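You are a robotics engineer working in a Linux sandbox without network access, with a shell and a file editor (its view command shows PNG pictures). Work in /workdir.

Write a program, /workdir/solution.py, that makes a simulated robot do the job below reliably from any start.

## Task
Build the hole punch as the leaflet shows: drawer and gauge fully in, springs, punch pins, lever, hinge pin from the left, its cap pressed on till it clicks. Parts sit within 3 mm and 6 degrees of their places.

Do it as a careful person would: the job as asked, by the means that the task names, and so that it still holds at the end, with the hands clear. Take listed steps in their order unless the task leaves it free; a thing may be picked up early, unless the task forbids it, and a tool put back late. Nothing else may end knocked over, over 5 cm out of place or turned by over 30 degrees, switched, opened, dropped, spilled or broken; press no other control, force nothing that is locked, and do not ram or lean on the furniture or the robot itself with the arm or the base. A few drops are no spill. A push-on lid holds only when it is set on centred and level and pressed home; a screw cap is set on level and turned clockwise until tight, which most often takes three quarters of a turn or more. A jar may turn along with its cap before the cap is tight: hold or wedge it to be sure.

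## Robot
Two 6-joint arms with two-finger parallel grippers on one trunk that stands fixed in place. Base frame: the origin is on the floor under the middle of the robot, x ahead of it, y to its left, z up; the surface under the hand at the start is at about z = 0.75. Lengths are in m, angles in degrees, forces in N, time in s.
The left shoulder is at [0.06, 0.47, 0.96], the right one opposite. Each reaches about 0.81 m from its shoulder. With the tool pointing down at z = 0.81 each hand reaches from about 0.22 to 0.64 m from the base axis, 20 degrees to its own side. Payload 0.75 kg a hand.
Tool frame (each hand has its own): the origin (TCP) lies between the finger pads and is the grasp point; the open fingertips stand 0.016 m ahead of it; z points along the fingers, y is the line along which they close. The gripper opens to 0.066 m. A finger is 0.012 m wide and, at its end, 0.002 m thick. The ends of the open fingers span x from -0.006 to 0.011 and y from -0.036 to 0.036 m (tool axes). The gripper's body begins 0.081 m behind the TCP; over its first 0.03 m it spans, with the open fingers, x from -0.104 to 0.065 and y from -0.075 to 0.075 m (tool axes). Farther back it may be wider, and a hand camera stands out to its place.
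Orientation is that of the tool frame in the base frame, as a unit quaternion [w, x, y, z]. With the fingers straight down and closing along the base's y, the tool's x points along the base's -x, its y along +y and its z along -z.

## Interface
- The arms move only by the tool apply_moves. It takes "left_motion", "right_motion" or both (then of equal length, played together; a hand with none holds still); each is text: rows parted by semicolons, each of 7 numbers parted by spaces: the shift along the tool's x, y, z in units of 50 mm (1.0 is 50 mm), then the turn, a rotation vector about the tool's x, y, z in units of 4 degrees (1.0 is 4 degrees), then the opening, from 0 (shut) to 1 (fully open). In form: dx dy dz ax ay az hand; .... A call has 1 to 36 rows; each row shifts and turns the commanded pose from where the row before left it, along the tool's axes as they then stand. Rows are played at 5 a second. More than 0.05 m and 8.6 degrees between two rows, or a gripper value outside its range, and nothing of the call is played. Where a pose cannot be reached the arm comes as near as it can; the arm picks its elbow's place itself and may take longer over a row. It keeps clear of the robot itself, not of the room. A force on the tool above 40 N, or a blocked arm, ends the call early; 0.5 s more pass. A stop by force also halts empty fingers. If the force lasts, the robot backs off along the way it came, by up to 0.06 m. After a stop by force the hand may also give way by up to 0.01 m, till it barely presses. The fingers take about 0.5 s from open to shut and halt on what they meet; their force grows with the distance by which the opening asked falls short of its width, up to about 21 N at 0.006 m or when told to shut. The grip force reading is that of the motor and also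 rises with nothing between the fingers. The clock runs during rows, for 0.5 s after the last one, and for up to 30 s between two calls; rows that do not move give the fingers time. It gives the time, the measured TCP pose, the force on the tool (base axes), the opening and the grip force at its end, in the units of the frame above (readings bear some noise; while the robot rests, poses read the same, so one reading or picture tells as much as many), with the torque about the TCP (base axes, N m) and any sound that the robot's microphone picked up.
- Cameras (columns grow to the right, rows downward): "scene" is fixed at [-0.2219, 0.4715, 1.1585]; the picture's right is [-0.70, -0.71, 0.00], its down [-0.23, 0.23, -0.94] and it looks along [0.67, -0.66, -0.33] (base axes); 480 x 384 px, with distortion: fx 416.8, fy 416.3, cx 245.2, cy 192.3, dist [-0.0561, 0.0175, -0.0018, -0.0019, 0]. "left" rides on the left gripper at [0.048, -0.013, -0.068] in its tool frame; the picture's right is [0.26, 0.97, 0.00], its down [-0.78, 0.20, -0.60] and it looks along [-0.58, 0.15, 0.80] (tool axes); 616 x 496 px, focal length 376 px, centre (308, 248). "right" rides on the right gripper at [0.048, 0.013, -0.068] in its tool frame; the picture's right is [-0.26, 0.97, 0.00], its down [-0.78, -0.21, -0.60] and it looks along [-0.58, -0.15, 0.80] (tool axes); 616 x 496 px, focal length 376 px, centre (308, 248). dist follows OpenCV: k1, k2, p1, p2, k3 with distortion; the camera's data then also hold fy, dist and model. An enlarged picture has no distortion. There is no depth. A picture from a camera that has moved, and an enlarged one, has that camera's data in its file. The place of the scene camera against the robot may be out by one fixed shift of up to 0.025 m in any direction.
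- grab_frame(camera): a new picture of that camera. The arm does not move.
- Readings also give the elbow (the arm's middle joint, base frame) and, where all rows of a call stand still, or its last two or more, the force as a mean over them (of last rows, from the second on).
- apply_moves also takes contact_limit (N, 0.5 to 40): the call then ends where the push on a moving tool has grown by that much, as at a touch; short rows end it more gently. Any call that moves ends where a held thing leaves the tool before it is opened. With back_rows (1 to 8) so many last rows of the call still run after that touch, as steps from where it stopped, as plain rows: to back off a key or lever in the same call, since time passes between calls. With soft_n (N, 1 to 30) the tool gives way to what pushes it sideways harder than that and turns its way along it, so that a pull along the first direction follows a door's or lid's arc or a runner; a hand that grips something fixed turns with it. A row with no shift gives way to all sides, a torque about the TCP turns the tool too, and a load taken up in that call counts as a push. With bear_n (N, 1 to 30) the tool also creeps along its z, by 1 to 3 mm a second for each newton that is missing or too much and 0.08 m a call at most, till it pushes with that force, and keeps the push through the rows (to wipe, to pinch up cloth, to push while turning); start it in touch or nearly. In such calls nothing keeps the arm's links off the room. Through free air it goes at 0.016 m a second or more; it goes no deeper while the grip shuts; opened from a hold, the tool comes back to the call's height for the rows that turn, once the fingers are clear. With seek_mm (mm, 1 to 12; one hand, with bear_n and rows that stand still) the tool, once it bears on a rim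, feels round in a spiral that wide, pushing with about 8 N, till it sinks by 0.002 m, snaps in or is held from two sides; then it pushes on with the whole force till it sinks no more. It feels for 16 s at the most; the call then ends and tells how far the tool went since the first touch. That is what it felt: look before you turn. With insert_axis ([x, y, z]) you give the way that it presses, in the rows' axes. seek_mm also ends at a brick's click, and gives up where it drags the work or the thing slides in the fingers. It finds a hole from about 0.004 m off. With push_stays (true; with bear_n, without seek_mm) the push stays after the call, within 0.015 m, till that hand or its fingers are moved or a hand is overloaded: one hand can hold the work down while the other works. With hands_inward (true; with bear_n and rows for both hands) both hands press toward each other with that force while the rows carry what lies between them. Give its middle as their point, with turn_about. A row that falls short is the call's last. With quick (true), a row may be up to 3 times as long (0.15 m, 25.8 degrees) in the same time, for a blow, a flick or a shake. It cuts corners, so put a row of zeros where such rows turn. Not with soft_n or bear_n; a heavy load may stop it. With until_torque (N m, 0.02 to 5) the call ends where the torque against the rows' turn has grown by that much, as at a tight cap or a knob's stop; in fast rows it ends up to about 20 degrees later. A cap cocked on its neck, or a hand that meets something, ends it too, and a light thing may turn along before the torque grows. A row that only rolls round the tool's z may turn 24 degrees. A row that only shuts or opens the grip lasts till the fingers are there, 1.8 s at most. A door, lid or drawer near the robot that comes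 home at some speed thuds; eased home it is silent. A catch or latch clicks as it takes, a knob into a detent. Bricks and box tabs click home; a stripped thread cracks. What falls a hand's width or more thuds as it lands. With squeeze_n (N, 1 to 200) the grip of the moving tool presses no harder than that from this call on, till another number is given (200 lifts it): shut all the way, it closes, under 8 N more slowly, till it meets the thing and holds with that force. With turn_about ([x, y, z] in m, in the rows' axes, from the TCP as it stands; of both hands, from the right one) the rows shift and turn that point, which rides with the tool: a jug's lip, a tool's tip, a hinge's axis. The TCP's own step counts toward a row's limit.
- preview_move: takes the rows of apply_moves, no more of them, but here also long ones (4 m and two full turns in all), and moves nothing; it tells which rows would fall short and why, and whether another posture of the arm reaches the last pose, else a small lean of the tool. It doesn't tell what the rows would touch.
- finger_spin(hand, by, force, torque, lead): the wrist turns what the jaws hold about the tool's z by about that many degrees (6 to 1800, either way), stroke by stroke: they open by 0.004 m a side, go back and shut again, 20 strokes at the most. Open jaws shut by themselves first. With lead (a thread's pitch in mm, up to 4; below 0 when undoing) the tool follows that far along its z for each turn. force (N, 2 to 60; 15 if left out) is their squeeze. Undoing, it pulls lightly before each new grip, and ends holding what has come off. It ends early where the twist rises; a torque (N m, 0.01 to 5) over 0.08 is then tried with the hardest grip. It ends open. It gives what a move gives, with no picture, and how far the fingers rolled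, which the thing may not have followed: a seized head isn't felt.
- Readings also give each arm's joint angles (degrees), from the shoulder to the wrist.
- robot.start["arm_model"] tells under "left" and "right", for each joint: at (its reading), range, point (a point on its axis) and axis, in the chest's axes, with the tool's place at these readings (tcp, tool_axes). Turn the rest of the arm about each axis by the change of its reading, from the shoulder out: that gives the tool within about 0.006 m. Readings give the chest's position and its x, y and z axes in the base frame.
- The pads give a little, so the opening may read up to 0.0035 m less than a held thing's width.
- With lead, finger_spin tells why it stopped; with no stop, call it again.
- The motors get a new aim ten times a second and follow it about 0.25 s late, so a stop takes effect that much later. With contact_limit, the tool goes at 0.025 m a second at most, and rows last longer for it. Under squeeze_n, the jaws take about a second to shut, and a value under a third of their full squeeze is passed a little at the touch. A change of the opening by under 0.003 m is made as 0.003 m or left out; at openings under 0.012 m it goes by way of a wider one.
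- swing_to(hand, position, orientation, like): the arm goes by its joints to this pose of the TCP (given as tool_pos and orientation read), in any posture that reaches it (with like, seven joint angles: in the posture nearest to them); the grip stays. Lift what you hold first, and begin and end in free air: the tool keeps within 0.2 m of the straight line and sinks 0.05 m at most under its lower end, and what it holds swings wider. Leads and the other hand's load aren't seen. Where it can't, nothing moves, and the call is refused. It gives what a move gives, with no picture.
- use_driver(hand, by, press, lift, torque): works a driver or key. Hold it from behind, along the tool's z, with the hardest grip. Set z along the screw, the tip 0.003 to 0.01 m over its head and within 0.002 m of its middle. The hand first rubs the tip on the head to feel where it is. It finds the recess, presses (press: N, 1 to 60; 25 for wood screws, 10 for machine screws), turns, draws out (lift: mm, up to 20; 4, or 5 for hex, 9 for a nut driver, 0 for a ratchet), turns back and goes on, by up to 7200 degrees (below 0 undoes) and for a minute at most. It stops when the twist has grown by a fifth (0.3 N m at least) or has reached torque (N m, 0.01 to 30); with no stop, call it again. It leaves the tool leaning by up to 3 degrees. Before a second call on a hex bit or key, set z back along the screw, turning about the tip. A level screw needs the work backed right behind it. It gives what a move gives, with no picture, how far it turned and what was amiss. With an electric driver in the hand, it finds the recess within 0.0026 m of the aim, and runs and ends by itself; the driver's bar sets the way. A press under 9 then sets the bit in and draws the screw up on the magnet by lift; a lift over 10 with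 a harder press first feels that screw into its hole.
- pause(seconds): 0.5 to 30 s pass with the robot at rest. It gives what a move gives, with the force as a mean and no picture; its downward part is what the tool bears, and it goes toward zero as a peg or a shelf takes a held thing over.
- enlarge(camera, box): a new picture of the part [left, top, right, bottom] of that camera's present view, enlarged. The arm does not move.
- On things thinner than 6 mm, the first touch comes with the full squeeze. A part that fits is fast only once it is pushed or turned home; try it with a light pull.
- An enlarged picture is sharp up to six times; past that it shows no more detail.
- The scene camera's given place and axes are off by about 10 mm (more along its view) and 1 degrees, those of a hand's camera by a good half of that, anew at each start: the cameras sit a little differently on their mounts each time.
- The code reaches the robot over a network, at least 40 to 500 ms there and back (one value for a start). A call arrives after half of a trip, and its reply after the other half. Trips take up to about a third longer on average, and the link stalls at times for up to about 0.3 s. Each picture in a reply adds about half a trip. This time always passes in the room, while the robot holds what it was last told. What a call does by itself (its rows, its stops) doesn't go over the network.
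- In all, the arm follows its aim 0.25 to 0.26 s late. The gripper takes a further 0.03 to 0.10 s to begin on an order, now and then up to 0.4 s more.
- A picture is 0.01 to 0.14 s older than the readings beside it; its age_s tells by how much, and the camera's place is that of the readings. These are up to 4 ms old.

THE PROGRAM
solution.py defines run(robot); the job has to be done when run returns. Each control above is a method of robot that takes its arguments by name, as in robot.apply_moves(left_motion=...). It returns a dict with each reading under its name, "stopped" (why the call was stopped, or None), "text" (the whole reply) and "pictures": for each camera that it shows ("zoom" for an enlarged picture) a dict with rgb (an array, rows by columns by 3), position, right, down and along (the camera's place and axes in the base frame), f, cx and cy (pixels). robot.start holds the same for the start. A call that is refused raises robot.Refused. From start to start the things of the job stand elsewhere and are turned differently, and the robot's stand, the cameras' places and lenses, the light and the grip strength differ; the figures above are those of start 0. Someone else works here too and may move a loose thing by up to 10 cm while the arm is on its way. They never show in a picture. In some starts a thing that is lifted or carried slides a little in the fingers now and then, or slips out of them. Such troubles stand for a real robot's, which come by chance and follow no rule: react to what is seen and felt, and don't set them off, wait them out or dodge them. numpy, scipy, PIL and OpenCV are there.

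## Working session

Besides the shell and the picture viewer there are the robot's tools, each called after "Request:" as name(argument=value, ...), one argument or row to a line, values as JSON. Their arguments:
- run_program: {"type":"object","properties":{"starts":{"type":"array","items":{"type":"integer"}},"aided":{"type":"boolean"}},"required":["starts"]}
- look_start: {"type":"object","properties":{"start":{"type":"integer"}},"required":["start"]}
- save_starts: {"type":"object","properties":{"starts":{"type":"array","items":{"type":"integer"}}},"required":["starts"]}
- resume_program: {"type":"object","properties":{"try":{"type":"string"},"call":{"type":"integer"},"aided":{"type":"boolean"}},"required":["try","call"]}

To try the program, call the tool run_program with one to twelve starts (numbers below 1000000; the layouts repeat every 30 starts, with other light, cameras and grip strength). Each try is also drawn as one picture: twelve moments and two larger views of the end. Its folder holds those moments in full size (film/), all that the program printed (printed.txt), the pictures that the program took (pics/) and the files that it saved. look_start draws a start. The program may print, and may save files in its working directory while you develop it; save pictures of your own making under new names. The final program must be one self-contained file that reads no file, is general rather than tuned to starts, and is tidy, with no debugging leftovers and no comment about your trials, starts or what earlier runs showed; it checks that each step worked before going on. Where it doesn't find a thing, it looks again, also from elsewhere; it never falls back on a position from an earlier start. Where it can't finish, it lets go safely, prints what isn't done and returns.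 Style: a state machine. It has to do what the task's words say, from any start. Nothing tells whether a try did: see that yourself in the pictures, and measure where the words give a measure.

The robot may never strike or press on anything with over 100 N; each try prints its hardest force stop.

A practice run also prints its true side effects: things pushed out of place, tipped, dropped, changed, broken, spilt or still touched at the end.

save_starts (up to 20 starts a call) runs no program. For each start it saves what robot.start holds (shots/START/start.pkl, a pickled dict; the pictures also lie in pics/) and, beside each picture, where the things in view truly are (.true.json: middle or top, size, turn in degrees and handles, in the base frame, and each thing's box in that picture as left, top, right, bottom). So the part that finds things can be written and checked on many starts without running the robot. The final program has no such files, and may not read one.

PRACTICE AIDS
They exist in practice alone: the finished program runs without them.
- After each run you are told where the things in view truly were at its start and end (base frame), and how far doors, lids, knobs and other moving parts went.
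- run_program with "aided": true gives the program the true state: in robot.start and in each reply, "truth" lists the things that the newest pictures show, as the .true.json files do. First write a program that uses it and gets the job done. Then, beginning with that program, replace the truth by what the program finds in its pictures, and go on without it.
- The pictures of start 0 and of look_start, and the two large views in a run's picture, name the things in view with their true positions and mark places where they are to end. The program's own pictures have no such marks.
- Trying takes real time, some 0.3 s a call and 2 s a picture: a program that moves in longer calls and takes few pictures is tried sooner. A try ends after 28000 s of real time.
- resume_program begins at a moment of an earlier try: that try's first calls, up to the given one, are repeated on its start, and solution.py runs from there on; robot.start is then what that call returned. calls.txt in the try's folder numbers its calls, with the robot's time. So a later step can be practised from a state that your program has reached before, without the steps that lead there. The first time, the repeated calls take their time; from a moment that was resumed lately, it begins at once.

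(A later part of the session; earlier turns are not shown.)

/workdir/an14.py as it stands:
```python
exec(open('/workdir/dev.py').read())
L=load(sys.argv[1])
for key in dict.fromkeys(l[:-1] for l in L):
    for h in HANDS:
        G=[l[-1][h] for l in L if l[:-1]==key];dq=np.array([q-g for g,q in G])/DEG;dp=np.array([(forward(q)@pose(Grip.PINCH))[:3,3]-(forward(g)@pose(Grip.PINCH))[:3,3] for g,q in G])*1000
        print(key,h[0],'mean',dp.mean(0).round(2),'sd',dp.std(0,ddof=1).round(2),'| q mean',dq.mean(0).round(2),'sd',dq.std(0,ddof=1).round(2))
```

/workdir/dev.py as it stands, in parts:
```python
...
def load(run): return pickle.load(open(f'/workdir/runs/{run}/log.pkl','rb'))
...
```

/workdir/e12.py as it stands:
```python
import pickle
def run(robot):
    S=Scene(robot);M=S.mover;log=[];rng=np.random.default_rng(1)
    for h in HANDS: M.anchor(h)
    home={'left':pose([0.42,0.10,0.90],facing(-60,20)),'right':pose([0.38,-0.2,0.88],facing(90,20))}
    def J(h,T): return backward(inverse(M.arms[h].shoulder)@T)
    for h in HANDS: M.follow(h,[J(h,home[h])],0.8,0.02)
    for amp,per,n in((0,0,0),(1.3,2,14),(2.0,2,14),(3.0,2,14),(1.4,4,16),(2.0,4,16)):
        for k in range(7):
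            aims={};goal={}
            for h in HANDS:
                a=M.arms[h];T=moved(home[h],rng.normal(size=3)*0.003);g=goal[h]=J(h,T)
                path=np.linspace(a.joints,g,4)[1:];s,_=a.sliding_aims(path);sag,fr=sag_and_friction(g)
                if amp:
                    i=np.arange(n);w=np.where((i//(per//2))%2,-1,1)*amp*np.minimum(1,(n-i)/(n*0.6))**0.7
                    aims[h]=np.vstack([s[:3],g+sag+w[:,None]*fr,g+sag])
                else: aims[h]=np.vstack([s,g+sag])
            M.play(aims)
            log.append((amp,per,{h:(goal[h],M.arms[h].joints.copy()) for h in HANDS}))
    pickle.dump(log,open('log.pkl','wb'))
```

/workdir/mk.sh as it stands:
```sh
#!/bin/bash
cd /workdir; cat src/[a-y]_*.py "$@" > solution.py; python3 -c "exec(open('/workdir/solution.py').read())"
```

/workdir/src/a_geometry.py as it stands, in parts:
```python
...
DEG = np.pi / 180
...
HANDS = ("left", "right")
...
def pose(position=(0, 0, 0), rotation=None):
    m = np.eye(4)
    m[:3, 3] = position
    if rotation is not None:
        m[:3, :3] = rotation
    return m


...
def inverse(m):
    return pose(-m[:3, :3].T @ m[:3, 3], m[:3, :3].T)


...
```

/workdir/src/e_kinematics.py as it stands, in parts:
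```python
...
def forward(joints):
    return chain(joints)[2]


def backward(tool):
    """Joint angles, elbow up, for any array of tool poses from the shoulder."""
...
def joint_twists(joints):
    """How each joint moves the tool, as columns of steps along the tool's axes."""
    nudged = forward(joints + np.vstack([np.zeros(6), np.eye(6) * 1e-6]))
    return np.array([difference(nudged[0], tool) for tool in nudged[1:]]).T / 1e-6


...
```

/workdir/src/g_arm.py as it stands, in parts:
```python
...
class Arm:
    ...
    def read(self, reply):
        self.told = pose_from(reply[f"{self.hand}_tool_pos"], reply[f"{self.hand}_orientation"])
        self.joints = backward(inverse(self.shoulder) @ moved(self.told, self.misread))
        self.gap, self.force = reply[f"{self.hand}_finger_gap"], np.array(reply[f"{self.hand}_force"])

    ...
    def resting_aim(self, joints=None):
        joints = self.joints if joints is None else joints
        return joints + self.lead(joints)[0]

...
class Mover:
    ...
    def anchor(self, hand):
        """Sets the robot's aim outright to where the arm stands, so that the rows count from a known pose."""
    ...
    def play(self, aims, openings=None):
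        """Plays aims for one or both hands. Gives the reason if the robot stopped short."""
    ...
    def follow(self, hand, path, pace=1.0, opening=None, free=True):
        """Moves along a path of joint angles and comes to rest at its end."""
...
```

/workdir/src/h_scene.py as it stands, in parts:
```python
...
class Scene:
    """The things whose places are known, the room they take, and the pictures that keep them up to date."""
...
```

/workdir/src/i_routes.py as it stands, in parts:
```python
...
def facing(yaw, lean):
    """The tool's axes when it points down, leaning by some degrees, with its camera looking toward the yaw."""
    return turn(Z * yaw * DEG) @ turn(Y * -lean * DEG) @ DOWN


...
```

```bash
cd /workdir; sed -i 's/(3.0,2,14),//' e12.py; ./mk.sh e12.py; cat dev.py; ls start0/pics; cat show.py
```

```text
import pickle,glob,sys,time,json,os
for _f in sorted(glob.glob('/workdir/src/[a-y]_*.py')): exec(compile(open(_f).read(),_f,'exec'))
np.set_printoptions(precision=3,suppress=True,linewidth=170)
def load(run): return pickle.load(open(f'/workdir/runs/{run}/log.pkl','rb'))
def campose(p): return pose(p['position'],Rotation.from_matrix(np.c_[p['right'],p['down'],p['along']]).as_matrix())
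def overlay(view,items,scale=1,gain=None):
    im=view.rgb.astype(np.float32)
    if gain: im=255*(im/255)**gain
    im=cv2.resize(im.astype(np.uint8),None,fx=scale,fy=scale,interpolation=cv2.INTER_CUBIC)
    cols=[(255,0,255),(0,255,0),(0,200,255),(255,128,0),(255,0,0),(0,0,255)]
    for k,(sh,pl) in enumerate(items):
        e=Edges(view,sh,pl,step=4.0/scale,most=3000)
        for p in e.pixels:
            x,y=np.round((p+0.5)*scale-0.5).astype(int); im[y,x]=cols[k%6]
            if scale<2: im[y,x+1]=cols[k%6]
    return im
def sheet(ims,cols=3,out='/workdir/pics/a.png',tags=None,scale=1):
    ims=[np.ascontiguousarray(cv2.resize(i,None,fx=scale,fy=scale,interpolation=cv2.INTER_AREA) if scale!=1 else i.copy()) for i in ims]
    for i,t in zip(ims,tags or []): cv2.putText(i,str(t),(4,14),0,0.5,(0,0,0),3); cv2.putText(i,str(t),(4,14),0,0.5,(255,255,0),1)
    while len(ims)%cols: ims.append(ims[0]*0)
    cv2.imwrite(out,np.vstack([np.hstack(ims[i:i+cols]) for i in range(0,len(ims),cols)])[:,:,::-1])
def fmt(M): return f"{M[:3,3]*1000} {turn_vector(M[:3,:3])/DEG}"
000_left.json
000_left.png
000_right.json
000_right.png
000_scene.json
000_scene.png
import sys,cv2,numpy as np
r=sys.argv[1];I=[int(a) for a in sys.argv[2].split(',')];cols=int(sys.argv[3]) if len(sys.argv)>3 else 3;sc=float(sys.argv[4]) if len(sys.argv)>4 else 0.85
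ims=[]
for i in I:
    a=cv2.imread(f'/workdir/runs/{r}/L{i:03d}.jpg');a=cv2.resize(a,(int(616*sc),int(496*sc)),interpolation=cv2.INTER_AREA if sc<1 else cv2.INTER_CUBIC);cv2.putText(a,str(i),(4,16),0,0.6,(0,0,0),3);cv2.putText(a,str(i),(4,16),0,0.6,(0,255,255),1);ims.append(a)
while len(ims)%cols: ims.append(ims[0]*0)
cv2.imwrite('/workdir/pics/a.png',np.vstack([np.hstack(ims[i:i+cols]) for i in range(0,len(ims),cols)]))
```

Request:
run_program(
  starts=[0],
)

```text
start 0: the program ran to its end; ended at 157 s after 39 calls; force stops 0; side effects: none; picture: runs/022_start0/film.png
truly, at the start (base frame, m): chip drawer middle [0.339, -0.333, 0.771], turned 48.0 degrees; paper gauge middle [0.293, 0.213, 0.773], turned -90.0 degrees; return spring middle [0.492, 0.041, 0.771], turned 38.0 degrees; punch pin middle [0.492, -0.103, 0.783], turned -168.0 degrees; return spring middle [0.48, 0.125, 0.771], turned -90.0 degrees; punch pin middle [0.508, -0.177, 0.783], turned -115.0 degrees; punch lever middle [0.429, 0.225, 0.779], turned -90.0 degrees; hinge pin middle [0.434, -0.316, 0.774], turned 0.0 degrees; pin cap middle [0.49, -0.328, 0.774], turned -157.0 degrees; punch base middle [0.375, -0.05, 0.806], turned -90.0 degrees; punch parts board middle [0.395, -0.05, 0.765], turned -90.0 degrees; punch leaflet middle [0.663, -0.062, 0.883], turned -88.0 degrees; index card middle [0.66, 0.32, 0.751], turned -87.0 degrees
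truly, at the end (base frame, m): chip drawer middle [0.339, -0.333, 0.771], turned 48.0 degrees; paper gauge middle [0.293, 0.213, 0.773], turned -90.0 degrees; return spring middle [0.492, 0.041, 0.771], turned 38.0 degrees; punch pin middle [0.492, -0.103, 0.783], turned -168.0 degrees; return spring middle [0.48, 0.125, 0.771], turned -90.0 degrees; punch pin middle [0.508, -0.177, 0.783], turned -115.0 degrees; punch lever middle [0.429, 0.225, 0.779], turned -90.0 degrees; hinge pin middle [0.434, -0.316, 0.774], turned 0.0 degrees; pin cap middle [0.49, -0.328, 0.774], turned -157.0 degrees; punch base middle [0.375, -0.05, 0.806], turned -90.0 degrees; punch parts board middle [0.395, -0.05, 0.765], turned -90.0 degrees; punch leaflet middle [0.663, -0.062, 0.883], turned -88.0 degrees; index card middle [0.66, 0.32, 0.751], turned -87.0 degrees; rubber stamp middle [0.76, 0.33, 0.789], turned -85.0 degrees
```

View /workdir/start0/pics/000_scene.png

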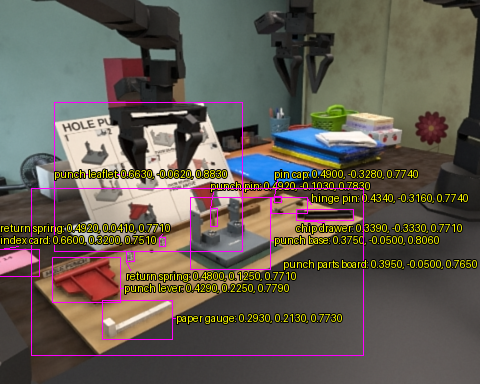

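```bash
cd /workdir; python3 an14.py 022_start0
```

```text
(0, 0) l mean [-0.27  0.61 -0.73] sd [0.95 0.58 1.17] | q mean [ 0.03 -0.01  0.14  0.   -0.05 -0.12] sd [0.08 0.04 0.22 0.12 0.21 0.14]
(0, 0) r mean [ 0.32 -0.49 -0.  ] sd [0.73 0.76 0.63] | q mean [-0.03 -0.03  0.03 -0.12 -0.06  0.03] sd [0.1  0.04 0.17 0.2  0.17 0.34]
(1.3, 2) l mean [-0.12  0.65 -1.37] sd [0.66 0.41 1.15] | q mean [ 0.01  0.16 -0.06  0.14  0.18 -0.07] sd [0.05 0.19 0.19 0.08 0.25 0.15]
(1.3, 2) r mean [ 0.07 -0.5  -0.49] sd [0.82 0.69 0.67] | q mean [-0.01  0.1  -0.09 -0.2   0.14  0.05] sd [0.06 0.12 0.13 0.24 0.1  0.16]
(2.0, 2) l mean [ 1.08  0.1  -0.3 ] sd [0.47 0.99 1.32] | q mean [ 0.1   0.21 -0.32 -0.01  0.24  0.04] sd [0.06 0.13 0.17 0.08 0.12 0.13]
(2.0, 2) r mean [0.74 0.26 0.13] sd [0.67 1.06 0.78] | q mean [ 0.06  0.13 -0.28 -0.31  0.16  0.32] sd [0.14 0.12 0.12 0.22 0.16 0.21]
(1.4, 4) l mean [ 0.22 -1.11  0.19] sd [0.68 0.9  0.35] | q mean [-0.08  0.15 -0.3   0.04  0.15 -0.01] sd [0.06 0.14 0.18 0.21 0.14 0.13]
(1.4, 4) r mean [ 1.42 -0.25 -0.12] sd [0.53 0.77 0.71] | q mean [-0.    0.19 -0.34 -0.43  0.15  0.33] sd [0.08 0.11 0.13 0.09 0.16 0.13]
(2.0, 4) l mean [-0.21 -0.62  0.91] sd [0.68 0.8  1.13] | q mean [-0.1  -0.03 -0.15  0.13  0.16 -0.29] sd [0.06 0.11 0.18 0.18 0.18 0.14]
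(2.0, 4) r mean [ 0.91 -0.57  0.16] sd [0.68 0.83 1.18] | q mean [-0.05  0.04 -0.15 -0.28  0.08  0.17] sd [0.06 0.18 0.2  0.13 0.13 0.13]
```

```bash
cd /workdir; ls runs; cat e10.py | head -50; echo ------; cat e11.py | head -50; echo -----; cat an12.py an13.py | head -60
```

```text
002_start1
004_start0
005_start0
005_start7
006_start0
007_start0
008_start10
008_start3
008_start4
009_start0
009_start7
010_start0
011_start0
012_start0
013_start0
013_start7
014_start0
015_start0
015_start5
016_start11
016_start18
016_start2
016_start6
016_start8
017_start0
018_start0
019_start0
020_start0
021_start0
022_start0
import pickle
def run(robot):
    D=np.diag([-1.,1,-1]);M=pose([0.36,0.02,0.90],turn(Z*-1.2)@turn(Y*-0.35)@D)
    q=Rotation.from_matrix(M[:3,:3]).as_quat();log=[]
    def show(o,tag):
        p=robot.enlarge(camera='left',box=[205,60,411,226])['pictures']['zoom']
        log.append((tag,{k:v for k,v in o.items() if k!='pictures'},p))
    robot.swing_to(hand='left',position=[float(v) for v in M[:3,3]],orientation=[float(q[3])]+[float(v) for v in q[:3]])
    robot.pause(seconds=30);show(robot.pause(seconds=30),'p')
    for tag,r,n in[('zero','0 0 0 0 0 0 1',3),('pm','0.006 0 0 0 0 0 1;-0.006 0 0 0 0 0 1',10),('pm2','0.04 0 0 0 0 0 1;-0.04 0 0 0 0 0 1',6),('step','0 0.02 0 0 0 0 1',14)]:
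        for i in range(n): show(robot.apply_moves(left_motion=r),tag)
    pickle.dump(log,open('log.pkl','wb'))
------
import pickle
def run(robot):
    S=Scene(robot);M=S.mover;log=[]
    take=M.take
    def tk(r):
        o=take(r);log.append(('r',{k:v for k,v in r.items() if k!='pictures'},{h:(a.aim.copy(),a.joints.copy(),a.shoulder) for h,a in M.arms.items()}));return o
    M.take=tk
    def pic(h):
        p=robot.enlarge(camera=h,box=[205,60,411,226])['pictures']['zoom'];log.append(('p',h,{k:v for k,v in p.items() if k!='rgb'}))
    for h in HANDS: M.anchor(h)
    h='left';a=M.arms[h]
    def J(p,R): return backward(inverse(a.shoulder)@pose(p,R))
    for yaw in (0,-45,-90,60):
        M.follow(h,[J([0.30,0.14,0.92],facing(yaw,20))],0.8,0.0);M.play({h:[a.aim]*3});pic(h)
    R=facing(-90,20)
    M.follow(h,[J([0.30,0.13,0.86],R)],0.8)
    z=0.80
    M.follow(h,[J([0.30,0.13,z],R)],0.3)
    while z>0.74:
        z-=0.005;M.follow(h,[J([0.30,0.13,z],R)],0.2,free=False)
        zz=(a.shoulder@forward(a.joints))[2,3];print(round(z,3),round(zz,4),a.force)
        if zz-z>0.009: break
    base=a.aim.copy();log.append(('mark',))
    for j,amt in enumerate([2,0.6,0.6,5,2,5]):
        for s in (0.5,1,0,-0.5,-1,0):
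            M.play({h:[base+np.eye(6)[j]*amt*s*DEG]*8})
    M.follow(h,[J([0.30,0.13,0.86],R)],0.3)
    pickle.dump(log,open('log.pkl','wb'))
-----
from dev import *
from pm import tool
L=load('014_start0')
g=lambda p:cv2.cvtColor(p['rgb'],cv2.COLOR_RGB2GRAY).astype(np.float32)
p0=L[0][2];v=View(p0,campose(p0));P=v.on_plane([[308,248]],0.78);w=np.eye(2,3,dtype=np.float32)
print('mm/px',np.linalg.norm(P-v.camera[:3,3])/v.f*1000)
for tag,o,p in L:
    _,w=cv2.findTransformECC(g(p0),g(p),w,cv2.MOTION_EUCLIDEAN,(3,100,1e-6),None,5)
    u=View(p,campose(p));m=inverse(tool(L[0][1],'left'))@campose(p0);u2=View(p,tool(o,'left')@m)
    print(tag,'image',w@[308,248,1]-[308,248],'cam read',u.pixels(P)[0]-[308,248],'tool read',u2.pixels(P)[0]-[308,248])
from dev import *
exec(open('an10.py').read().split('for r in')[0])
def jac(q):
    T=forward(q);J=np.zeros((6,6))
    for i in range(6):
        d=difference(T,forward(q+np.eye(6)[i]*1e-6))/1e-6;J[:,i]=np.r_[T[:3,:3]@d[:3],T[:3,:3]@d[3:]]
    return J
L=load('013_start0')+load('013_start7')
for tag in('rest','creep10','creep30'):
    C=[l for l in L if l['tag']==tag]
    A=np.array([np.c_[jac(l['q0'])*(l['cs'][0]-l['q0']-lead(l['q0'])[0]),jac(l['q0'])[:,1:3]*DEG] for l in C]);d=np.array([jac(l['q0'])@(l['q']-l['q0']) for l in C])
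    w=np.r_[[1/0.2e-3]*3,[1/(0.12*DEG)]*3]
    x=np.linalg.lstsq((A*w[:,None]).reshape(-1,8),(d*w).ravel(),rcond=None)[0];r=d-A@x
    print(tag,x,'moved',d.std(0)*np.r_[[1000]*3,[57.3]*3],'res',r.std(0)*np.r_[[1000]*3,[57.3]*3])
    if tag=='creep10': print((r*np.r_[[1000]*3,[57.3]*3])[::2][:16])
C=[l for l in L if l['tag']=='slide']
d=np.array([jac(l['q'])@(l['q']-l['cs'][-1]+lead(l['q'])[0]) for l in C]);print('slide',d.mean(0)*np.r_[[1000]*3,[57.3]*3],d.std(0)*np.r_[[1000]*3,[57.3]*3])
```

```bash
cd /workdir; awk '/==== S14/,0' runs/020_start0/out.txt | cut -c1-175 | sed 's/ sd \[.*//' | head -90
```

```text
[159] ==== S14 insert left spring ('left', 20) cpu 11 t 364.1
[160] watch right True [ 164.76 -151.79  181.37]
[161] L72 right z1.0 board:0.93/287(1.3,0.2d) base:0.83/445(0.7,0.2d)
[163] L73 right z1.0 board:0.94/266(0.2,0.0d) base:0.83/438(0.1,0.0d) left spring:0.87/12!(0.0,0.0d)
[164] L74 right z5.0 board:1.00/45(0.0,0.0d) base:0.75/490(0.1,0.1d) left spring:0.68/63(0.8,1.4d)
[165] L75 left z1.0 board:0.94/155(0.3,0.2d) base:0.79/490(0.6,0.1d) left spring:0.75/73(2.4,7.4d)
[166] L76 left z1.7 board:0.92/152(0.1,0.1d) base:0.78/427(0.1,0.1d) left spring:0.61/110(0.2,0.5d)
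[166]    look short 13.7 aside [-2.3   1.82] rot [-0.02  9.22  0.06] F [-6.3  9.3 -1.7]
[167]    slide_to 6.7 short 5.9 aside [0.11 1.4 ] rot [0.29 0.49 0.15] F [ 5.  -5.3 -1.6]
[168] L77 right z5.0 board:1.00/25(0.0,0.0d) base:0.72/490(0.4,0.2d) left spring:0.68/68(2.0,4.2d)
[169] L78 left z1.7 board:0.97/124(0.4,0.1d) base:0.79/426(0.3,0.1d) left spring:0.56/114(0.9,0.1d)
[169]    look short 7.3 aside [0.25 1.29] rot [-0.03 -3.64  0.6 ] F [ 5.  -5.3 -1.6]
[170]    wiggle 0.3 0.8 short 4.7 aside [1.31 2.97] rot [ 0.47 -0.26  0.1 ] F [-0.6  2.2  2.6]
[171] L79 right z5.0 board:1.00/23(0.0,0.0d) base:0.70/490(0.1,0.0d) left spring:0.67/69(0.3,0.2d)
[172] L80 left z1.7 board:0.97/131(0.1,0.1d) base:0.76/405(0.3,0.1d) left spring:0.69/96(1.7,2.9d)
[172]    look short 3.3 aside [0.63 2.58] rot [ 0.33 -3.28 -0.32] F [-0.6  2.2  2.6]
[173]    slide_to 6.7 short 6.1 aside [-0.85  0.72] rot [0.13 0.36 0.03] F [-0.7 -0.9  0.4]
[174] L81 right z5.0 board:1.00/27(0.0,0.0d) base:0.73/490(0.2,0.1d) left spring:0.63/65(0.7,0.9d)
[175] L82 left z1.7 board:0.92/151(0.2,0.0d) base:0.78/379(0.3,0.1d) left spring:0.63/113(0.0,1.2d)
[175]    look short 6.3 aside [-1.51  0.69] rot [-0.28  0.95 -1.61] F [-0.7 -0.9  0.4]
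[176]    wiggle 0.3 1.3 short 3.5 aside [0.91 1.35] rot [ 0.2  -0.05  0.07] F [-6.  11.7  2.2]
[177] L83 right z5.0 board:1.00/25(0.0,0.0d) base:0.71/490(0.1,0.0d) left spring:0.71/47(0.2,0.2d)
[178] L84 left z1.7 board:0.95/141(0.2,0.1d) base:0.74/393(0.2,0.1d) left spring:0.71/90(0.0,0.3d)
[178]    look short 3.3 aside [1.01 1.59] rot [-0.1  -0.22 -0.34] F [-6.  11.7  2.2]
[179]    slide_to 6.7 short 5.4 aside [-0.07  1.28] rot [-0.11  0.08  0.04] F [ 2.7 -4.5 -0.7]
[180] L85 right z5.0 board:1.00/26(0.0,0.0d) base:0.71/490(0.1,0.1d) left spring:0.62/68(0.4,0.1d)
[181] L86 left z1.7 board:0.94/142(0.3,0.0d) base:0.75/396(0.3,0.1d) left spring:0.60/113(0.0,0.3d)
[181]    look short 5.7 aside [-0.18  1.  ] rot [-0.2   0.01 -0.31] F [ 2.7 -4.5 -0.7]
[182]    wiggle 0.3 1.8 short 0.9 aside [-0.42 -0.44] rot [-0.06  0.07 -0.03] F [-6.2 12.1  1.6]
[183] L87 right z5.0 board:1.00/23(0.0,0.0d) base:0.69/490(0.1,0.0d) left spring:0.78/42(0.2,0.0d)
[184] L88 left z1.7 board:0.97/142(0.2,0.0d) base:0.78/327(0.3,0.1d) left spring:0.70/89(0.0,0.2d)
[184]    look short 0.9 aside [-0.41 -0.45] rot [-0.11  0.05 -0.19] F [-6.2 12.1  1.6]
[186] ==== S15 check left spring ('left', 20) cpu 17 t 426.9
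[187] L89 left z1.0 board:0.95/242(0.4,0.1d) base:0.77/490(0.2,0.1d) left spring:0.67/54(0.8,0.5d)
[188] L90 left z2.9 board:0.99/82(0.0,0.0d) base:0.70/490(0.1,0.1d) left spring:0.64/150(0.3,2.2d)
[189] L91 right z1.0 board:0.94/270(0.1,0.0d) base:0.84/429(0.2,0.0d) left spring:0.72/24(0.2,0.2d)
[190] L92 right z5.0 board:1.00/50(0.0,0.0d) base:0.69/490(0.0,0.0d) left spring:0.60/105(0.4,0.6d)
[190] check left spring choose [-0.88 -0.46  0.48] [-0.2   1.22 -1.23] base [-0.75  0.83  0.17] [-0.   -0.02  0.19]
[190] ==== S16 choose left spring ('left', 20) cpu 18 t 426.9
[190] ==== S17 pick right spring ('left', 20) cpu 18 t 426.9
[193] L93 left z1.0 board:0.98/322(0.5,0.3d) right spring:0.70/56(0.2,0.1d)
[194] L94 left z3.0 board:0.87/49(0.1,0.1d) right spring:0.60/191(0.3,0.9d)
[196] L95 left z2.7 board:0.93/66(0.4,0.1d) right spring:0.63/192(0.4,0.2d)
[203] L96 left z2.4 board:0.95/97(0.8,0.1d) right spring:0.71/175(1.1,1.0d)
[203] picked right spring left 20 gap 12.0 slip [ 0.19 -0.33 -0.96 -0.94 -0.63 -0.28]
[203] ==== S18 insert right spring ('left', 20) cpu 19 t 459.0
[204] watch right True [  39.45 -249.04  292.12]
[205] L97 right z1.0 board:0.96/378(0.9,0.2d) base:0.81/314(0.3,0.1d)
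[207] L98 right z1.0 board:0.96/357(0.2,0.0d) base:0.81/233(0.1,0.0d) right spring:0.68/9!(0.0,0.0d)
[208] L99 right z5.0 board:0.97/13!(0.0,0.0d) base:0.77/490(0.4,0.0d) right spring:0.62/50(0.3,0.4d)
[209] L100 left z1.0 board:0.96/179(0.4,0.1d) base:0.75/441(0.6,0.1d) right spring:0.70/75(0.1,0.0d)
[210] L101 left z1.7 board:0.92/139(0.1,0.1d) base:0.74/490(0.2,0.0d) right spring:0.73/122(0.1,0.2d)
[210]    look short 17.1 aside [-0.86  1.26] rot [-0.2   0.06  0.42] F [-6.4 11.5 -1.2]
[211]    slide_to 6.7 short 5.6 aside [0.06 1.93] rot [ 0.3   0.08 -0.1 ] F [ 10.6 -17.7  -0.7]
[212] L102 right z5.0 board:0.99/8!(0.0,0.0d) base:0.76/490(0.2,0.1d) right spring:0.68/51(0.3,0.1d)
[213] L103 left z1.7 board:0.92/81(0.3,0.1d) base:0.76/490(0.3,0.1d) right spring:0.75/122(0.0,0.1d)
[213]    look short 4.7 aside [-0.13  1.68] rot [0.21 0.13 0.07] F [ 10.6 -17.7  -0.7]
[214]    wiggle 0.3 0.8 short 5.3 aside [1.99 2.16] rot [ 0.12 -0.45 -0.19] F [-6.7 12.3  2.3]
[215] L104 right z5.0 board:0.99/25(0.1,0.1d) base:0.76/490(0.4,0.0d) right spring:0.64/53(0.5,0.1d)
[216] L105 left z1.7 board:0.95/71(0.2,0.1d) base:0.74/490(0.2,0.0d) right spring:0.73/122(0.0,0.1d)
[216]    look short 4.6 aside [1.82 2.44] rot [ 0.07 -0.41 -0.25] F [-6.7 12.3  2.3]
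[217]    slide_to 6.7 short 6.1 aside [-0.18 -0.51] rot [-0.14  0.39  0.19] F [-4.2  7.3 -3.2]
[218] L106 right z5.0 board:0.99/13!(0.0,0.0d) base:0.76/490(0.3,0.0d) right spring:0.71/48(0.1,0.1d)
[219] L107 left z1.7 board:0.92/58(0.2,0.0d) base:0.76/490(0.4,0.1d) right spring:0.71/122(0.0,0.1d)
[219]    look short 6.2 aside [-0.3  -1.04] rot [-0.15  0.39  0.08] F [-4.2  7.3 -3.2]
[220]    wiggle 0.3 1.3 short 5.1 aside [1.9  2.38] rot [ 0.26 -0.37 -0.02] F [-9.8 16.1  3.1]
[221] L108 right z5.0 board:0.99/23(0.0,0.0d) base:0.79/490(0.2,0.0d) right spring:0.59/52(0.4,0.2d)
[222] L109 left z1.7 board:0.93/79(0.2,0.1d) base:0.75/490(0.1,0.0d) right spring:0.73/122(0.0,0.1d)
[222]    look short 4.5 aside [1.73 2.8 ] rot [ 0.3  -0.34  0.05] F [-9.8 16.1  3.1]
[223]    slide_to 6.7 short 5.3 aside [0.89 0.66] rot [-0.13  0.25  0.03] F [ 3.7 -4.5 -1.1]
[224] L110 right z5.0 board:0.99/12!(0.0,0.0d) base:0.77/490(0.1,0.0d) right spring:0.67/48(0.1,0.1d)
[225] L111 left z1.7 board:0.93/66(0.3,0.0d) base:0.74/490(0.2,0.0d) right spring:0.73/122(0.0,0.1d)
[225]    look short 5.3 aside [0.97 0.48] rot [-0.09  0.28 -0.04] F [ 3.7 -4.5 -1.1]
[226]    wiggle 0.3 1.8 short 4.6 aside [2.19 1.33] rot [-0.02 -0.27 -0.14] F [-2.2  4.5  3.6]
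[227] L112 right z5.0 board:0.99/25(0.0,0.0d) base:0.77/490(0.1,0.0d) right spring:0.64/47(0.2,0.1d)
[228] L113 left z1.7 board:0.94/70(0.2,0.1d) base:0.74/490(0.2,0.0d) right spring:0.74/122(0.0,0.1d)
[228]    look short 4.4 aside [1.98 1.7 ] rot [ 0.07 -0.34 -0.12] F [-2.2  4.5  3.6]
[229]    slide_to 6.7 short 5.1 aside [0.74 0.57] rot [0.03 0.09 0.17] F [ 2.2 -4.4 -1.3]
[230] L114 right z5.0 board:0.99/14!(0.0,0.0d) base:0.77/490(0.3,0.0d) right spring:0.58/50(0.1,0.0d)
[231] L115 left z1.7 board:0.89/60(0.1,0.0d) base:0.76/490(0.3,0.1d) right spring:0.71/122(0.0,0.0d)
[231]    look short 5.0 aside [-0.03 -1.09] rot [-0.13  0.52  0.19] F [ 2.2 -4.4 -1.3]
[232]    wiggle 0.3 2.4 short 4.4 aside [1.15 1.83] rot [ 0.08 -0.29  0.02] F [-8.  17.3  2.1]
[233] L116 right z5.0 board:0.99/19(0.1,0.0d) base:0.78/490(0.1,0.0d) right spring:0.63/48(0.1,0.0d)
[234] L117 left z1.7 board:0.93/75(0.2,0.0d) base:0.72/490(0.1,0.0d) right spring:0.73/122(0.0,0.0d)
[234]    look short 4.6 aside [1.4  2.17] rot [-0.01 -0.26 -0.01] F [-8.  17.3  2.1]
[234] Traceback (most recent call last):
  File "solution.py", line 1961, in run
    go(J)
    ~~^^^
  File "solution.py", line 1963, in go
```

```bash
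cd /workdir; cat > e13.py <<'E'
import pickle
def run(robot):
    S=Scene(robot);M=S.mover;log=[]
    for h in HANDS: M.anchor(h)
    home={'left':pose([0.42,0.10,0.86],facing(-60,20)),'right':pose([0.38,-0.2,0.86],facing(90,20))}
    def J(h,T): return backward(inverse(M.arms[h].shoulder)@T)
    for h in HANDS: M.follow(h,[J(h,home[h])],0.8,0.02)
    for js in((0,1),(2,3),(4,4)):
        base={h:M.arms[h].resting_aim() for h in HANDS}
        M.play({h:[base[h]]*3 for h in HANDS})
        for s in list(np.arange(0,15))+list(np.arange(15,-15,-1)):
            M.play({h:[base[h]+np.eye(6)[j]*s*0.07*DEG]*2 for h,j in zip(HANDS,js)})
            log.append((js,s,{h:(M.arms[h].aim.copy(),M.arms[h].joints.copy(),M.arms[h].told.copy()) for h in HANDS}))
    pickle.dump(log,open('log.pkl','wb'))
E
cat > an15.py <<'E'
exec(open('/workdir/dev.py').read())
L=load(sys.argv[1])
for js in dict.fromkeys(l[0] for l in L):
    for h,j in zip(HANDS,js):
        G=[l for l in L if l[0]==js];q0=G[0][2][h][1];T=forward(q0);tw=T[:3,:3]@joint_twists(q0)[:3,j]
        d=np.array([l[2][h][2][:3,3]-G[0][2][h][2][:3,3] for l in G]);a=d@tw/(tw@tw)
        print(h,'J',j+1,'mm/deg',round(np.linalg.norm(tw)*DEG*1000,1),'off-line mm',np.abs(d-a[:,None]*tw).max().round(5)*1000)
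        print('   ',' '.join(f"{l[1]*7}:{x/DEG*100:.0f}" for l,x in zip(G,a)))
E
./mk.sh e13.py
```

```text
(no output)
```

Request:
run_program(
  starts=[0],
)

```text
start 0: the program ran to its end; ended at 176 s after 142 calls; force stops 0; side effects: none; picture: runs/023_start0/film.png
truly, at the start (base frame, m): chip drawer middle [0.339, -0.333, 0.771], turned 48.0 degrees; paper gauge middle [0.293, 0.213, 0.773], turned -90.0 degrees; return spring middle [0.492, 0.041, 0.771], turned 38.0 degrees; punch pin middle [0.492, -0.103, 0.783], turned -168.0 degrees; return spring middle [0.48, 0.125, 0.771], turned -90.0 degrees; punch pin middle [0.508, -0.177, 0.783], turned -115.0 degrees; punch lever middle [0.429, 0.225, 0.779], turned -90.0 degrees; hinge pin middle [0.434, -0.316, 0.774], turned 0.0 degrees; pin cap middle [0.49, -0.328, 0.774], turned -157.0 degrees; punch base middle [0.375, -0.05, 0.806], turned -90.0 degrees; punch parts board middle [0.395, -0.05, 0.765], turned -90.0 degrees; punch leaflet middle [0.663, -0.062, 0.883], turned -88.0 degrees; index card middle [0.66, 0.32, 0.751], turned -87.0 degrees
truly, at the end (base frame, m): chip drawer middle [0.339, -0.333, 0.771], turned 48.0 degrees; paper gauge middle [0.293, 0.213, 0.773], turned -90.0 degrees; return spring middle [0.492, 0.041, 0.771], turned 38.0 degrees; punch pin middle [0.492, -0.103, 0.783], turned -168.0 degrees; return spring middle [0.48, 0.125, 0.771], turned -90.0 degrees; punch pin middle [0.508, -0.177, 0.783], turned -115.0 degrees; punch lever middle [0.429, 0.225, 0.779], turned -90.0 degrees; hinge pin middle [0.434, -0.316, 0.774], turned 0.0 degrees; pin cap middle [0.49, -0.328, 0.774], turned -157.0 degrees; punch base middle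 [0.375, -0.05, 0.806], turned -90.0 degrees; punch parts board middle [0.395, -0.05, 0.765], turned -90.0 degrees; punch leaflet middle [0.663, -0.062, 0.883], turned -88.0 degrees; index card middle [0.66, 0.32, 0.751], turned -87.0 degrees; rubber stamp middle [0.76, 0.33, 0.789], turned -85.0 degrees
```

```bash
cd /workdir; python3 an15.py 023_start0
```

```text
left J 1 mm/deg 9.0 off-line mm 1.8
    0:0 7:0 14:0 21:0 28:2 35:3 42:4 49:16 56:18 63:26 70:38 77:39 84:45 91:55 98:66 105:78 98:79 91:79 84:79 77:79 70:80 63:79 56:79 49:81 42:74 35:73 28:68 21:54 14:43 7:36 0:35 -7:25 -14:24 -21:11 -28:10 -35:-1 -42:-2 -49:-16 -56:-24 -63:-34 -70:-35 -77:-45 -84:-47 -91:-55 -98:-56
right J 2 mm/deg 7.4 off-line mm 1.38
    0:0 7:-1 14:-2 21:6 28:3 35:3 42:3 49:-0 56:0 63:19 70:23 77:23 84:25 91:34 98:49 105:53 98:53 91:53 84:55 77:54 70:48 63:48 56:48 49:55 42:54 35:54 28:51 21:49 14:38 7:41 0:38 -7:36 -14:35 -21:32 -28:33 -35:27 -42:25 -49:-8 -56:-17 -63:-18 -70:-22 -77:-22 -84:-22 -91:-44 -98:-52
left J 3 mm/deg 8.2 off-line mm 0.85
    0:0 7:-1 14:-1 21:-2 28:-6 35:8 42:22 49:43 56:43 63:43 70:45 77:41 84:48 91:60 98:80 105:80 98:80 91:91 84:87 77:84 70:81 63:77 56:74 49:52 42:44 35:34 28:33 21:22 14:20 7:17 0:16 -7:14 -14:8 -21:5 -28:2 -35:-7 -42:-11 -49:-27 -56:-43 -63:-43 -70:-46 -77:-38 -84:-43 -91:-48 -98:-75
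right J 4 mm/deg 2.4 off-line mm 1.48
    0:0 7:1 14:16 21:18 28:17 35:14 42:14 49:20 56:30 63:35 70:39 77:40 84:44 91:140 98:140 105:140 98:140 91:144 84:129 77:125 70:125 63:122 56:110 49:66 42:67 35:71 28:57 21:58 14:54 7:49 0:46 -7:49 -14:-7 -21:-6 -28:-5 -35:-14 -42:-19 -49:-22 -56:-24 -63:-69 -70:-68 -77:-68 -84:-66 -91:-67 -98:-67
left J 5 mm/deg 3.5 off-line mm 0.64
    0:0 7:3 14:6 21:8 28:9 35:69 42:70 49:69 56:69 63:69 70:69 77:69 84:150 91:145 98:141 105:140 98:135 91:135 84:132 77:90 70:91 63:96 56:96 49:96 42:50 35:52 28:53 21:58 14:58 7:58 0:11 -7:14 -14:14 -21:14 -28:13 -35:-13 -42:-26 -49:-24 -56:-24 -63:-24 -70:-18 -77:-47 -84:-47 -91:-45 -98:-45
right J 5 mm/deg 3.5 off-line mm 2.19
    0:0 7:0 14:1 21:1 28:12 35:24 42:29 49:95 56:89 63:86 70:82 77:79 84:77 91:77 98:78 105:135 98:135 91:132 84:138 77:74 70:77 63:72 56:72 49:69 42:69 35:65 28:51 21:48 14:45 7:-18 0:15 -7:15 -14:11 -21:11 -28:-21 -35:-24 -42:-25 -49:-67 -56:-66 -63:-63 -70:-62 -77:-97 -84:-93 -91:-93 -98:-125
```

```bash
cd /workdir; cat > an16.py <<'E'
exec(open('/workdir/dev.py').read())
L=load(sys.argv[1])
np.set_printoptions(precision=2,suppress=True,linewidth=170)
for js,h in (((4,4),'right'),((2,3),'right'),((0,1),'left')):
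    G=[l for l in L if l[0]==js];q0=G[0][2][h][1];print(js,h,q0/DEG)
    for l in G[:30]: print(l[1]*7,((l[2][h][1]-q0)/DEG*100).round().astype(int),((l[2][h][2][:3,3]-G[0][2][h][2][:3,3])*1000))
E
python3 an16.py 023_start0; head -c 1500 runs/023_start0/calls.txt
```

```text
(4, 4) right [ 32.28  15.33 111.78  23.37  43.87 -74.07]
0 [0 0 0 0 0 0] [0. 0. 0.]
7 [-1 -2  1  0  2 -1] [ 0.  -0.1  0.1]
14 [-3 -3  2  0  2 -2] [ 0.  -0.2  0.1]
21 [-3 -3  2  0  2 -2] [ 0.  -0.2  0.1]
28 [-4 -7 13  3 -4 -8] [-0.3 -0.5 -0.1]
35 [-4 -5 15 -3  2 -3] [-0.6 -0.8 -0.4]
42 [-3 -8 19 -3  0 -2] [-0.8 -0.8 -0.4]
49 [-8 -6 21  2 66 -9] [-2.9 -1.7 -0.8]
56 [-9 -4 15  0 70 -7] [-2.7 -1.6 -0.7]
63 [-9 -4 12  0 72 -7] [-2.6 -1.6 -0.6]
70 [ -6 -11  23  -5  52   4] [-2.5 -1.6 -0.5]
77 [ -5 -10  19  -6  54   7] [-2.4 -1.5 -0.4]
84 [-8 -7 14  8 63 -4] [-2.4 -1.3 -0.3]
91 [ -4 -15  25   2  42   0] [-2.4 -1.3 -0.3]
98 [ -5 -15  26   3  42  -2] [-2.4 -1.4 -0.3]
105 [-11 -12  20   6 116 -14] [-4.3 -2.1 -0.4]
98 [-11 -14  19   6 117 -13] [-4.3 -2.1 -0.3]
91 [-12 -13  16   5 120 -12] [-4.2 -2.1 -0.2]
84 [-10 -13  12  -5 134  -1] [-4.4 -2.2 -0.1]
77 [-12 -15  11   4  73  -2] [-2.3 -1.5  0.3]
70 [-12 -17  14   4  72  -3] [-2.4 -1.6  0.3]
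63 [ -9 -21  21  -1  53   0] [-2.2 -1.6  0.3]
56 [ -9 -21  21  -1  53   0] [-2.2 -1.6  0.3]
49 [-10 -21  19  -2  56   1] [-2.1 -1.6  0.4]
42 [-10 -21  19  -2  56   1] [-2.1 -1.6  0.4]
35 [-10 -20  15  -3  58   3] [-2.  -1.5  0.5]
28 [-14 -15   7 -17  59  -8] [-1.4 -1.8  0.4]
21 [-14 -14   5 -17  60  -8] [-1.3 -1.8  0.4]
14 [-15 -14   2 -18  63  -8] [-1.2 -1.8  0.5]
7 [-14 -21  15 -13 -20  -7] [ 0.9 -1.2  0.8]
(2, 3) right [ 32.27  15.61 111.65  24.26  43.6  -74.43]
0 [0 0 0 0 0 0] [0. 0. 0.]
7 [ 0 -1 -1 -1  2  1] [0.  0.  0.1]
14 [ 1  0 -2 10  7  4] [-0.2  0.3  0.2]
21 [ 1 -1 -3 10  8  5] [-0.2  0.3  0.3]
28 [ 0  0 -5  9  9  4] [-0.1  0.3  0.3]
35 [-1 -2 -4  9 11  4] [-0.1  0.2  0.4]
42 [-1 -2 -4  9 11  4] [-0.1  0.2  0.4]
49 [ 1 -4 -4  8 12  7] [-0.2  0.3  0.5]
56 [ 2 -5 -2 16 -4 24] [0.1 0.6 0.6]
63 [ 3 -6 -3 15 -3 26] [0.1 0.7 0.7]
70 [ 4 -5 -7 14  0 29] [0.2 0.8 0.8]
77 [ 4 -6 -8 13  1 30] [0.2 0.8 0.9]
84 [  4  -5 -12  12   4  32] [0.3 0.9 1. ]
91 [  6  -7  -9 104  19  14] [-1.   2.8  1.7]
98 [  6 -11  -4 104  18  14] [-1.2  2.7  1.8]
105 [  5 -11  -7 103  21  15] [-1.1  2.7  1.9]
98 [  5 -11  -7 103  21  15] [-1.1  2.7  1.9]
91 [  6 -10 -11 102  23  17] [-1.   2.8  2. ]
84 [  5 -11 -11  87  20  26] [-0.7  2.5  2. ]
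77 [  4  -6 -22  78  37  19] [-0.7  2.4  2. ]
70 [  4  -6 -22  78  37  19] [-0.7  2.4  2. ]
63 [  2  -7 -23  78  40  18] [-0.6  2.3  2.1]
56 [ -1 -16  -8  84   9  12] [-0.1  2.1  2.2]
49 [ -1 -11 -14  37  25  14] [-0.1  1.1  1.7]
42 [  0  -8 -24  26  40  26] [-0.1  1.1  1.8]
35 [  1  -7 -25  26  40  28] [-0.1  1.2  1.8]
28 [ -1 -10 -17  24  -4  19] [1.1 1.2 1.8]
21 [  0 -12 -15  24  -5  20] [1.  1.2 1.8]
14 [  0 -13 -11  25  -7  18] [0.9 1.1 1.7]
7 [ -2 -12 -10  26  -9  15] [0.9 1.  1.6]
(0, 1) left [-43.63  27.46  92.78  -8.51  40.85  21.84]
0 [0 0 0 0 0 0] [0. 0. 0.]
7 [ 0  2 -4  0  2  0] [ 0.1 -0.1  0. ]
14 [ 0  1 -5  1  3 -1] [ 0.1 -0.1  0.1]
21 [ -6   2   1  22 -14 -19] [ 0.2 -0.2 -0.2]
28 [ -5  -1  -2  34  29 -35] [-0.5  0.8 -0.2]
35 [ -4   0  -9  35  35 -35] [-0.3  0.7  0. ]
42 [  1  -6   2  17  18 -18] [-0.2  0.7  0.2]
49 [ 14  -3  -6  14  23 -12] [0.8 1.3 0.3]
56 [ 16  -1 -11  13  27 -11] [1.  1.3 0.4]
63 [ 22  -7  -2  17   0 -16] [1.8 1.5 0.7]
70 [ 30  -4  -9  35   7 -36] [2.7 2.2 0.7]
77 [ 31  -5  -7  34   6 -34] [2.7 2.3 0.7]
84 [ 40   2 -18  26  33 -22] [2.8 2.9 0.4]
91 [ 50  -7 -11  25  36 -27] [3.2 3.8 0.8]
98 [ 60  -7  -9  26  24 -33] [4.1 4.3 0.8]
105 [ 70  -4 -18  32   5 -46] [5.6 4.3 1.2]
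98 [ 71  -3 -20  31   6 -45] [5.7 4.3 1.2]
91 [ 71  -4 -18  31   5 -44] [5.7 4.4 1.2]
84 [ 77  -6 -13   6  15 -12] [5.3 4.7 1.1]
77 [ 78  -5 -15   6  16 -11] [5.4 4.7 1.1]
70 [ 79  -6 -13   5  15 -10] [5.4 4.8 1.1]
63 [ 78  -8 -12   6  15 -11] [5.3 4.8 1.2]
56 [ 74  -7 -14  25  18 -29] [5.3 4.8 1.2]
49 [ 73 -15  -3  29   2 -40] [5.4 4.9 1.4]
42 [ 68  -8 -18  28  31 -47] [4.8 4.6 1.3]
35 [ 68  -7 -22  27  36 -37] [4.8 4.5 1.4]
28 [ 61  -7 -24  30  37 -46] [4.5 4.1 1.5]
21 [ 47 -11 -17  32  33 -45] [3.5 3.4 1.5]
14 [ 35  -4 -24  36  32 -49] [3.  2.5 1.2]
7 [ 27  -7 -22  40  33 -60] [2.5 2.1 1.4]
1 0.9 s swing_to
2 1.8 s swing_to
3 6.2 s apply_moves
4 11.8 s apply_moves
5 13.2 s apply_moves
6 14.4 s apply_moves
7 15.6 s apply_moves
8 16.8 s apply_moves
9 17.9 s apply_moves
10 19.1 s apply_moves
11 20.3 s apply_moves
12 21.5 s apply_moves
13 22.6 s apply_moves
14 23.8 s apply_moves
15 25.0 s apply_moves
16 26.2 s apply_moves
17 27.4 s apply_moves
18 28.6 s apply_moves
19 29.8 s apply_moves
20 30.9 s apply_moves
21 32.1 s apply_moves
22 33.3 s apply_moves
23 34.5 s apply_moves
24 35.7 s apply_moves
25 36.8 s apply_moves
26 38.0 s apply_moves
27 39.2 s apply_moves
28 40.4 s apply_moves
29 41.6 s apply_moves
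30 42.7 s apply_moves
31 43.9 s apply_moves
32 45.1 s apply_moves
33 46.3 s apply_moves
34 47.5 s apply_moves
35 48.6 s apply_moves
36 49.8 s apply_moves
37 51.0 s apply_moves
38 52.2 s apply_moves
39 53.4 s apply_moves
40 54.5 s apply_moves
41 55.7 s apply_moves
42 56.9 s apply_moves
43 58.1 s apply_moves
44 59.3 s apply_moves
45 60.5 s apply_moves
46 61.6 s apply_moves
47 62.8 s apply_moves
48 64.0 s apply_moves
49 65.1 s apply_moves
50 66.3 s apply_moves
51 67.7 s apply_moves
52 68.9 s apply_moves
53 70.1 s apply_moves
54 71.3 s apply_moves
55 72.5 s apply_moves
56 73.7 s apply_moves
57 74.9 s apply_moves
58 76.0 s apply_moves
59 77.2 s apply_moves
60 78.4 s apply_moves
61 79.6 s apply_moves
62 80.7 s apply_moves
63 81.9 s apply_moves
64 83.1 s apply_moves
65 84.3 s apply_moves
66 85.5 s apply_moves
67 86.7 s apply_moves
68 87.8 s apply_moves
69 89.0 s apply_moves
```

```bash
cd /workdir; python3 show.py 020_start0 77,78,79,87,88,96 3 0.85
```

```text
(no output)
```

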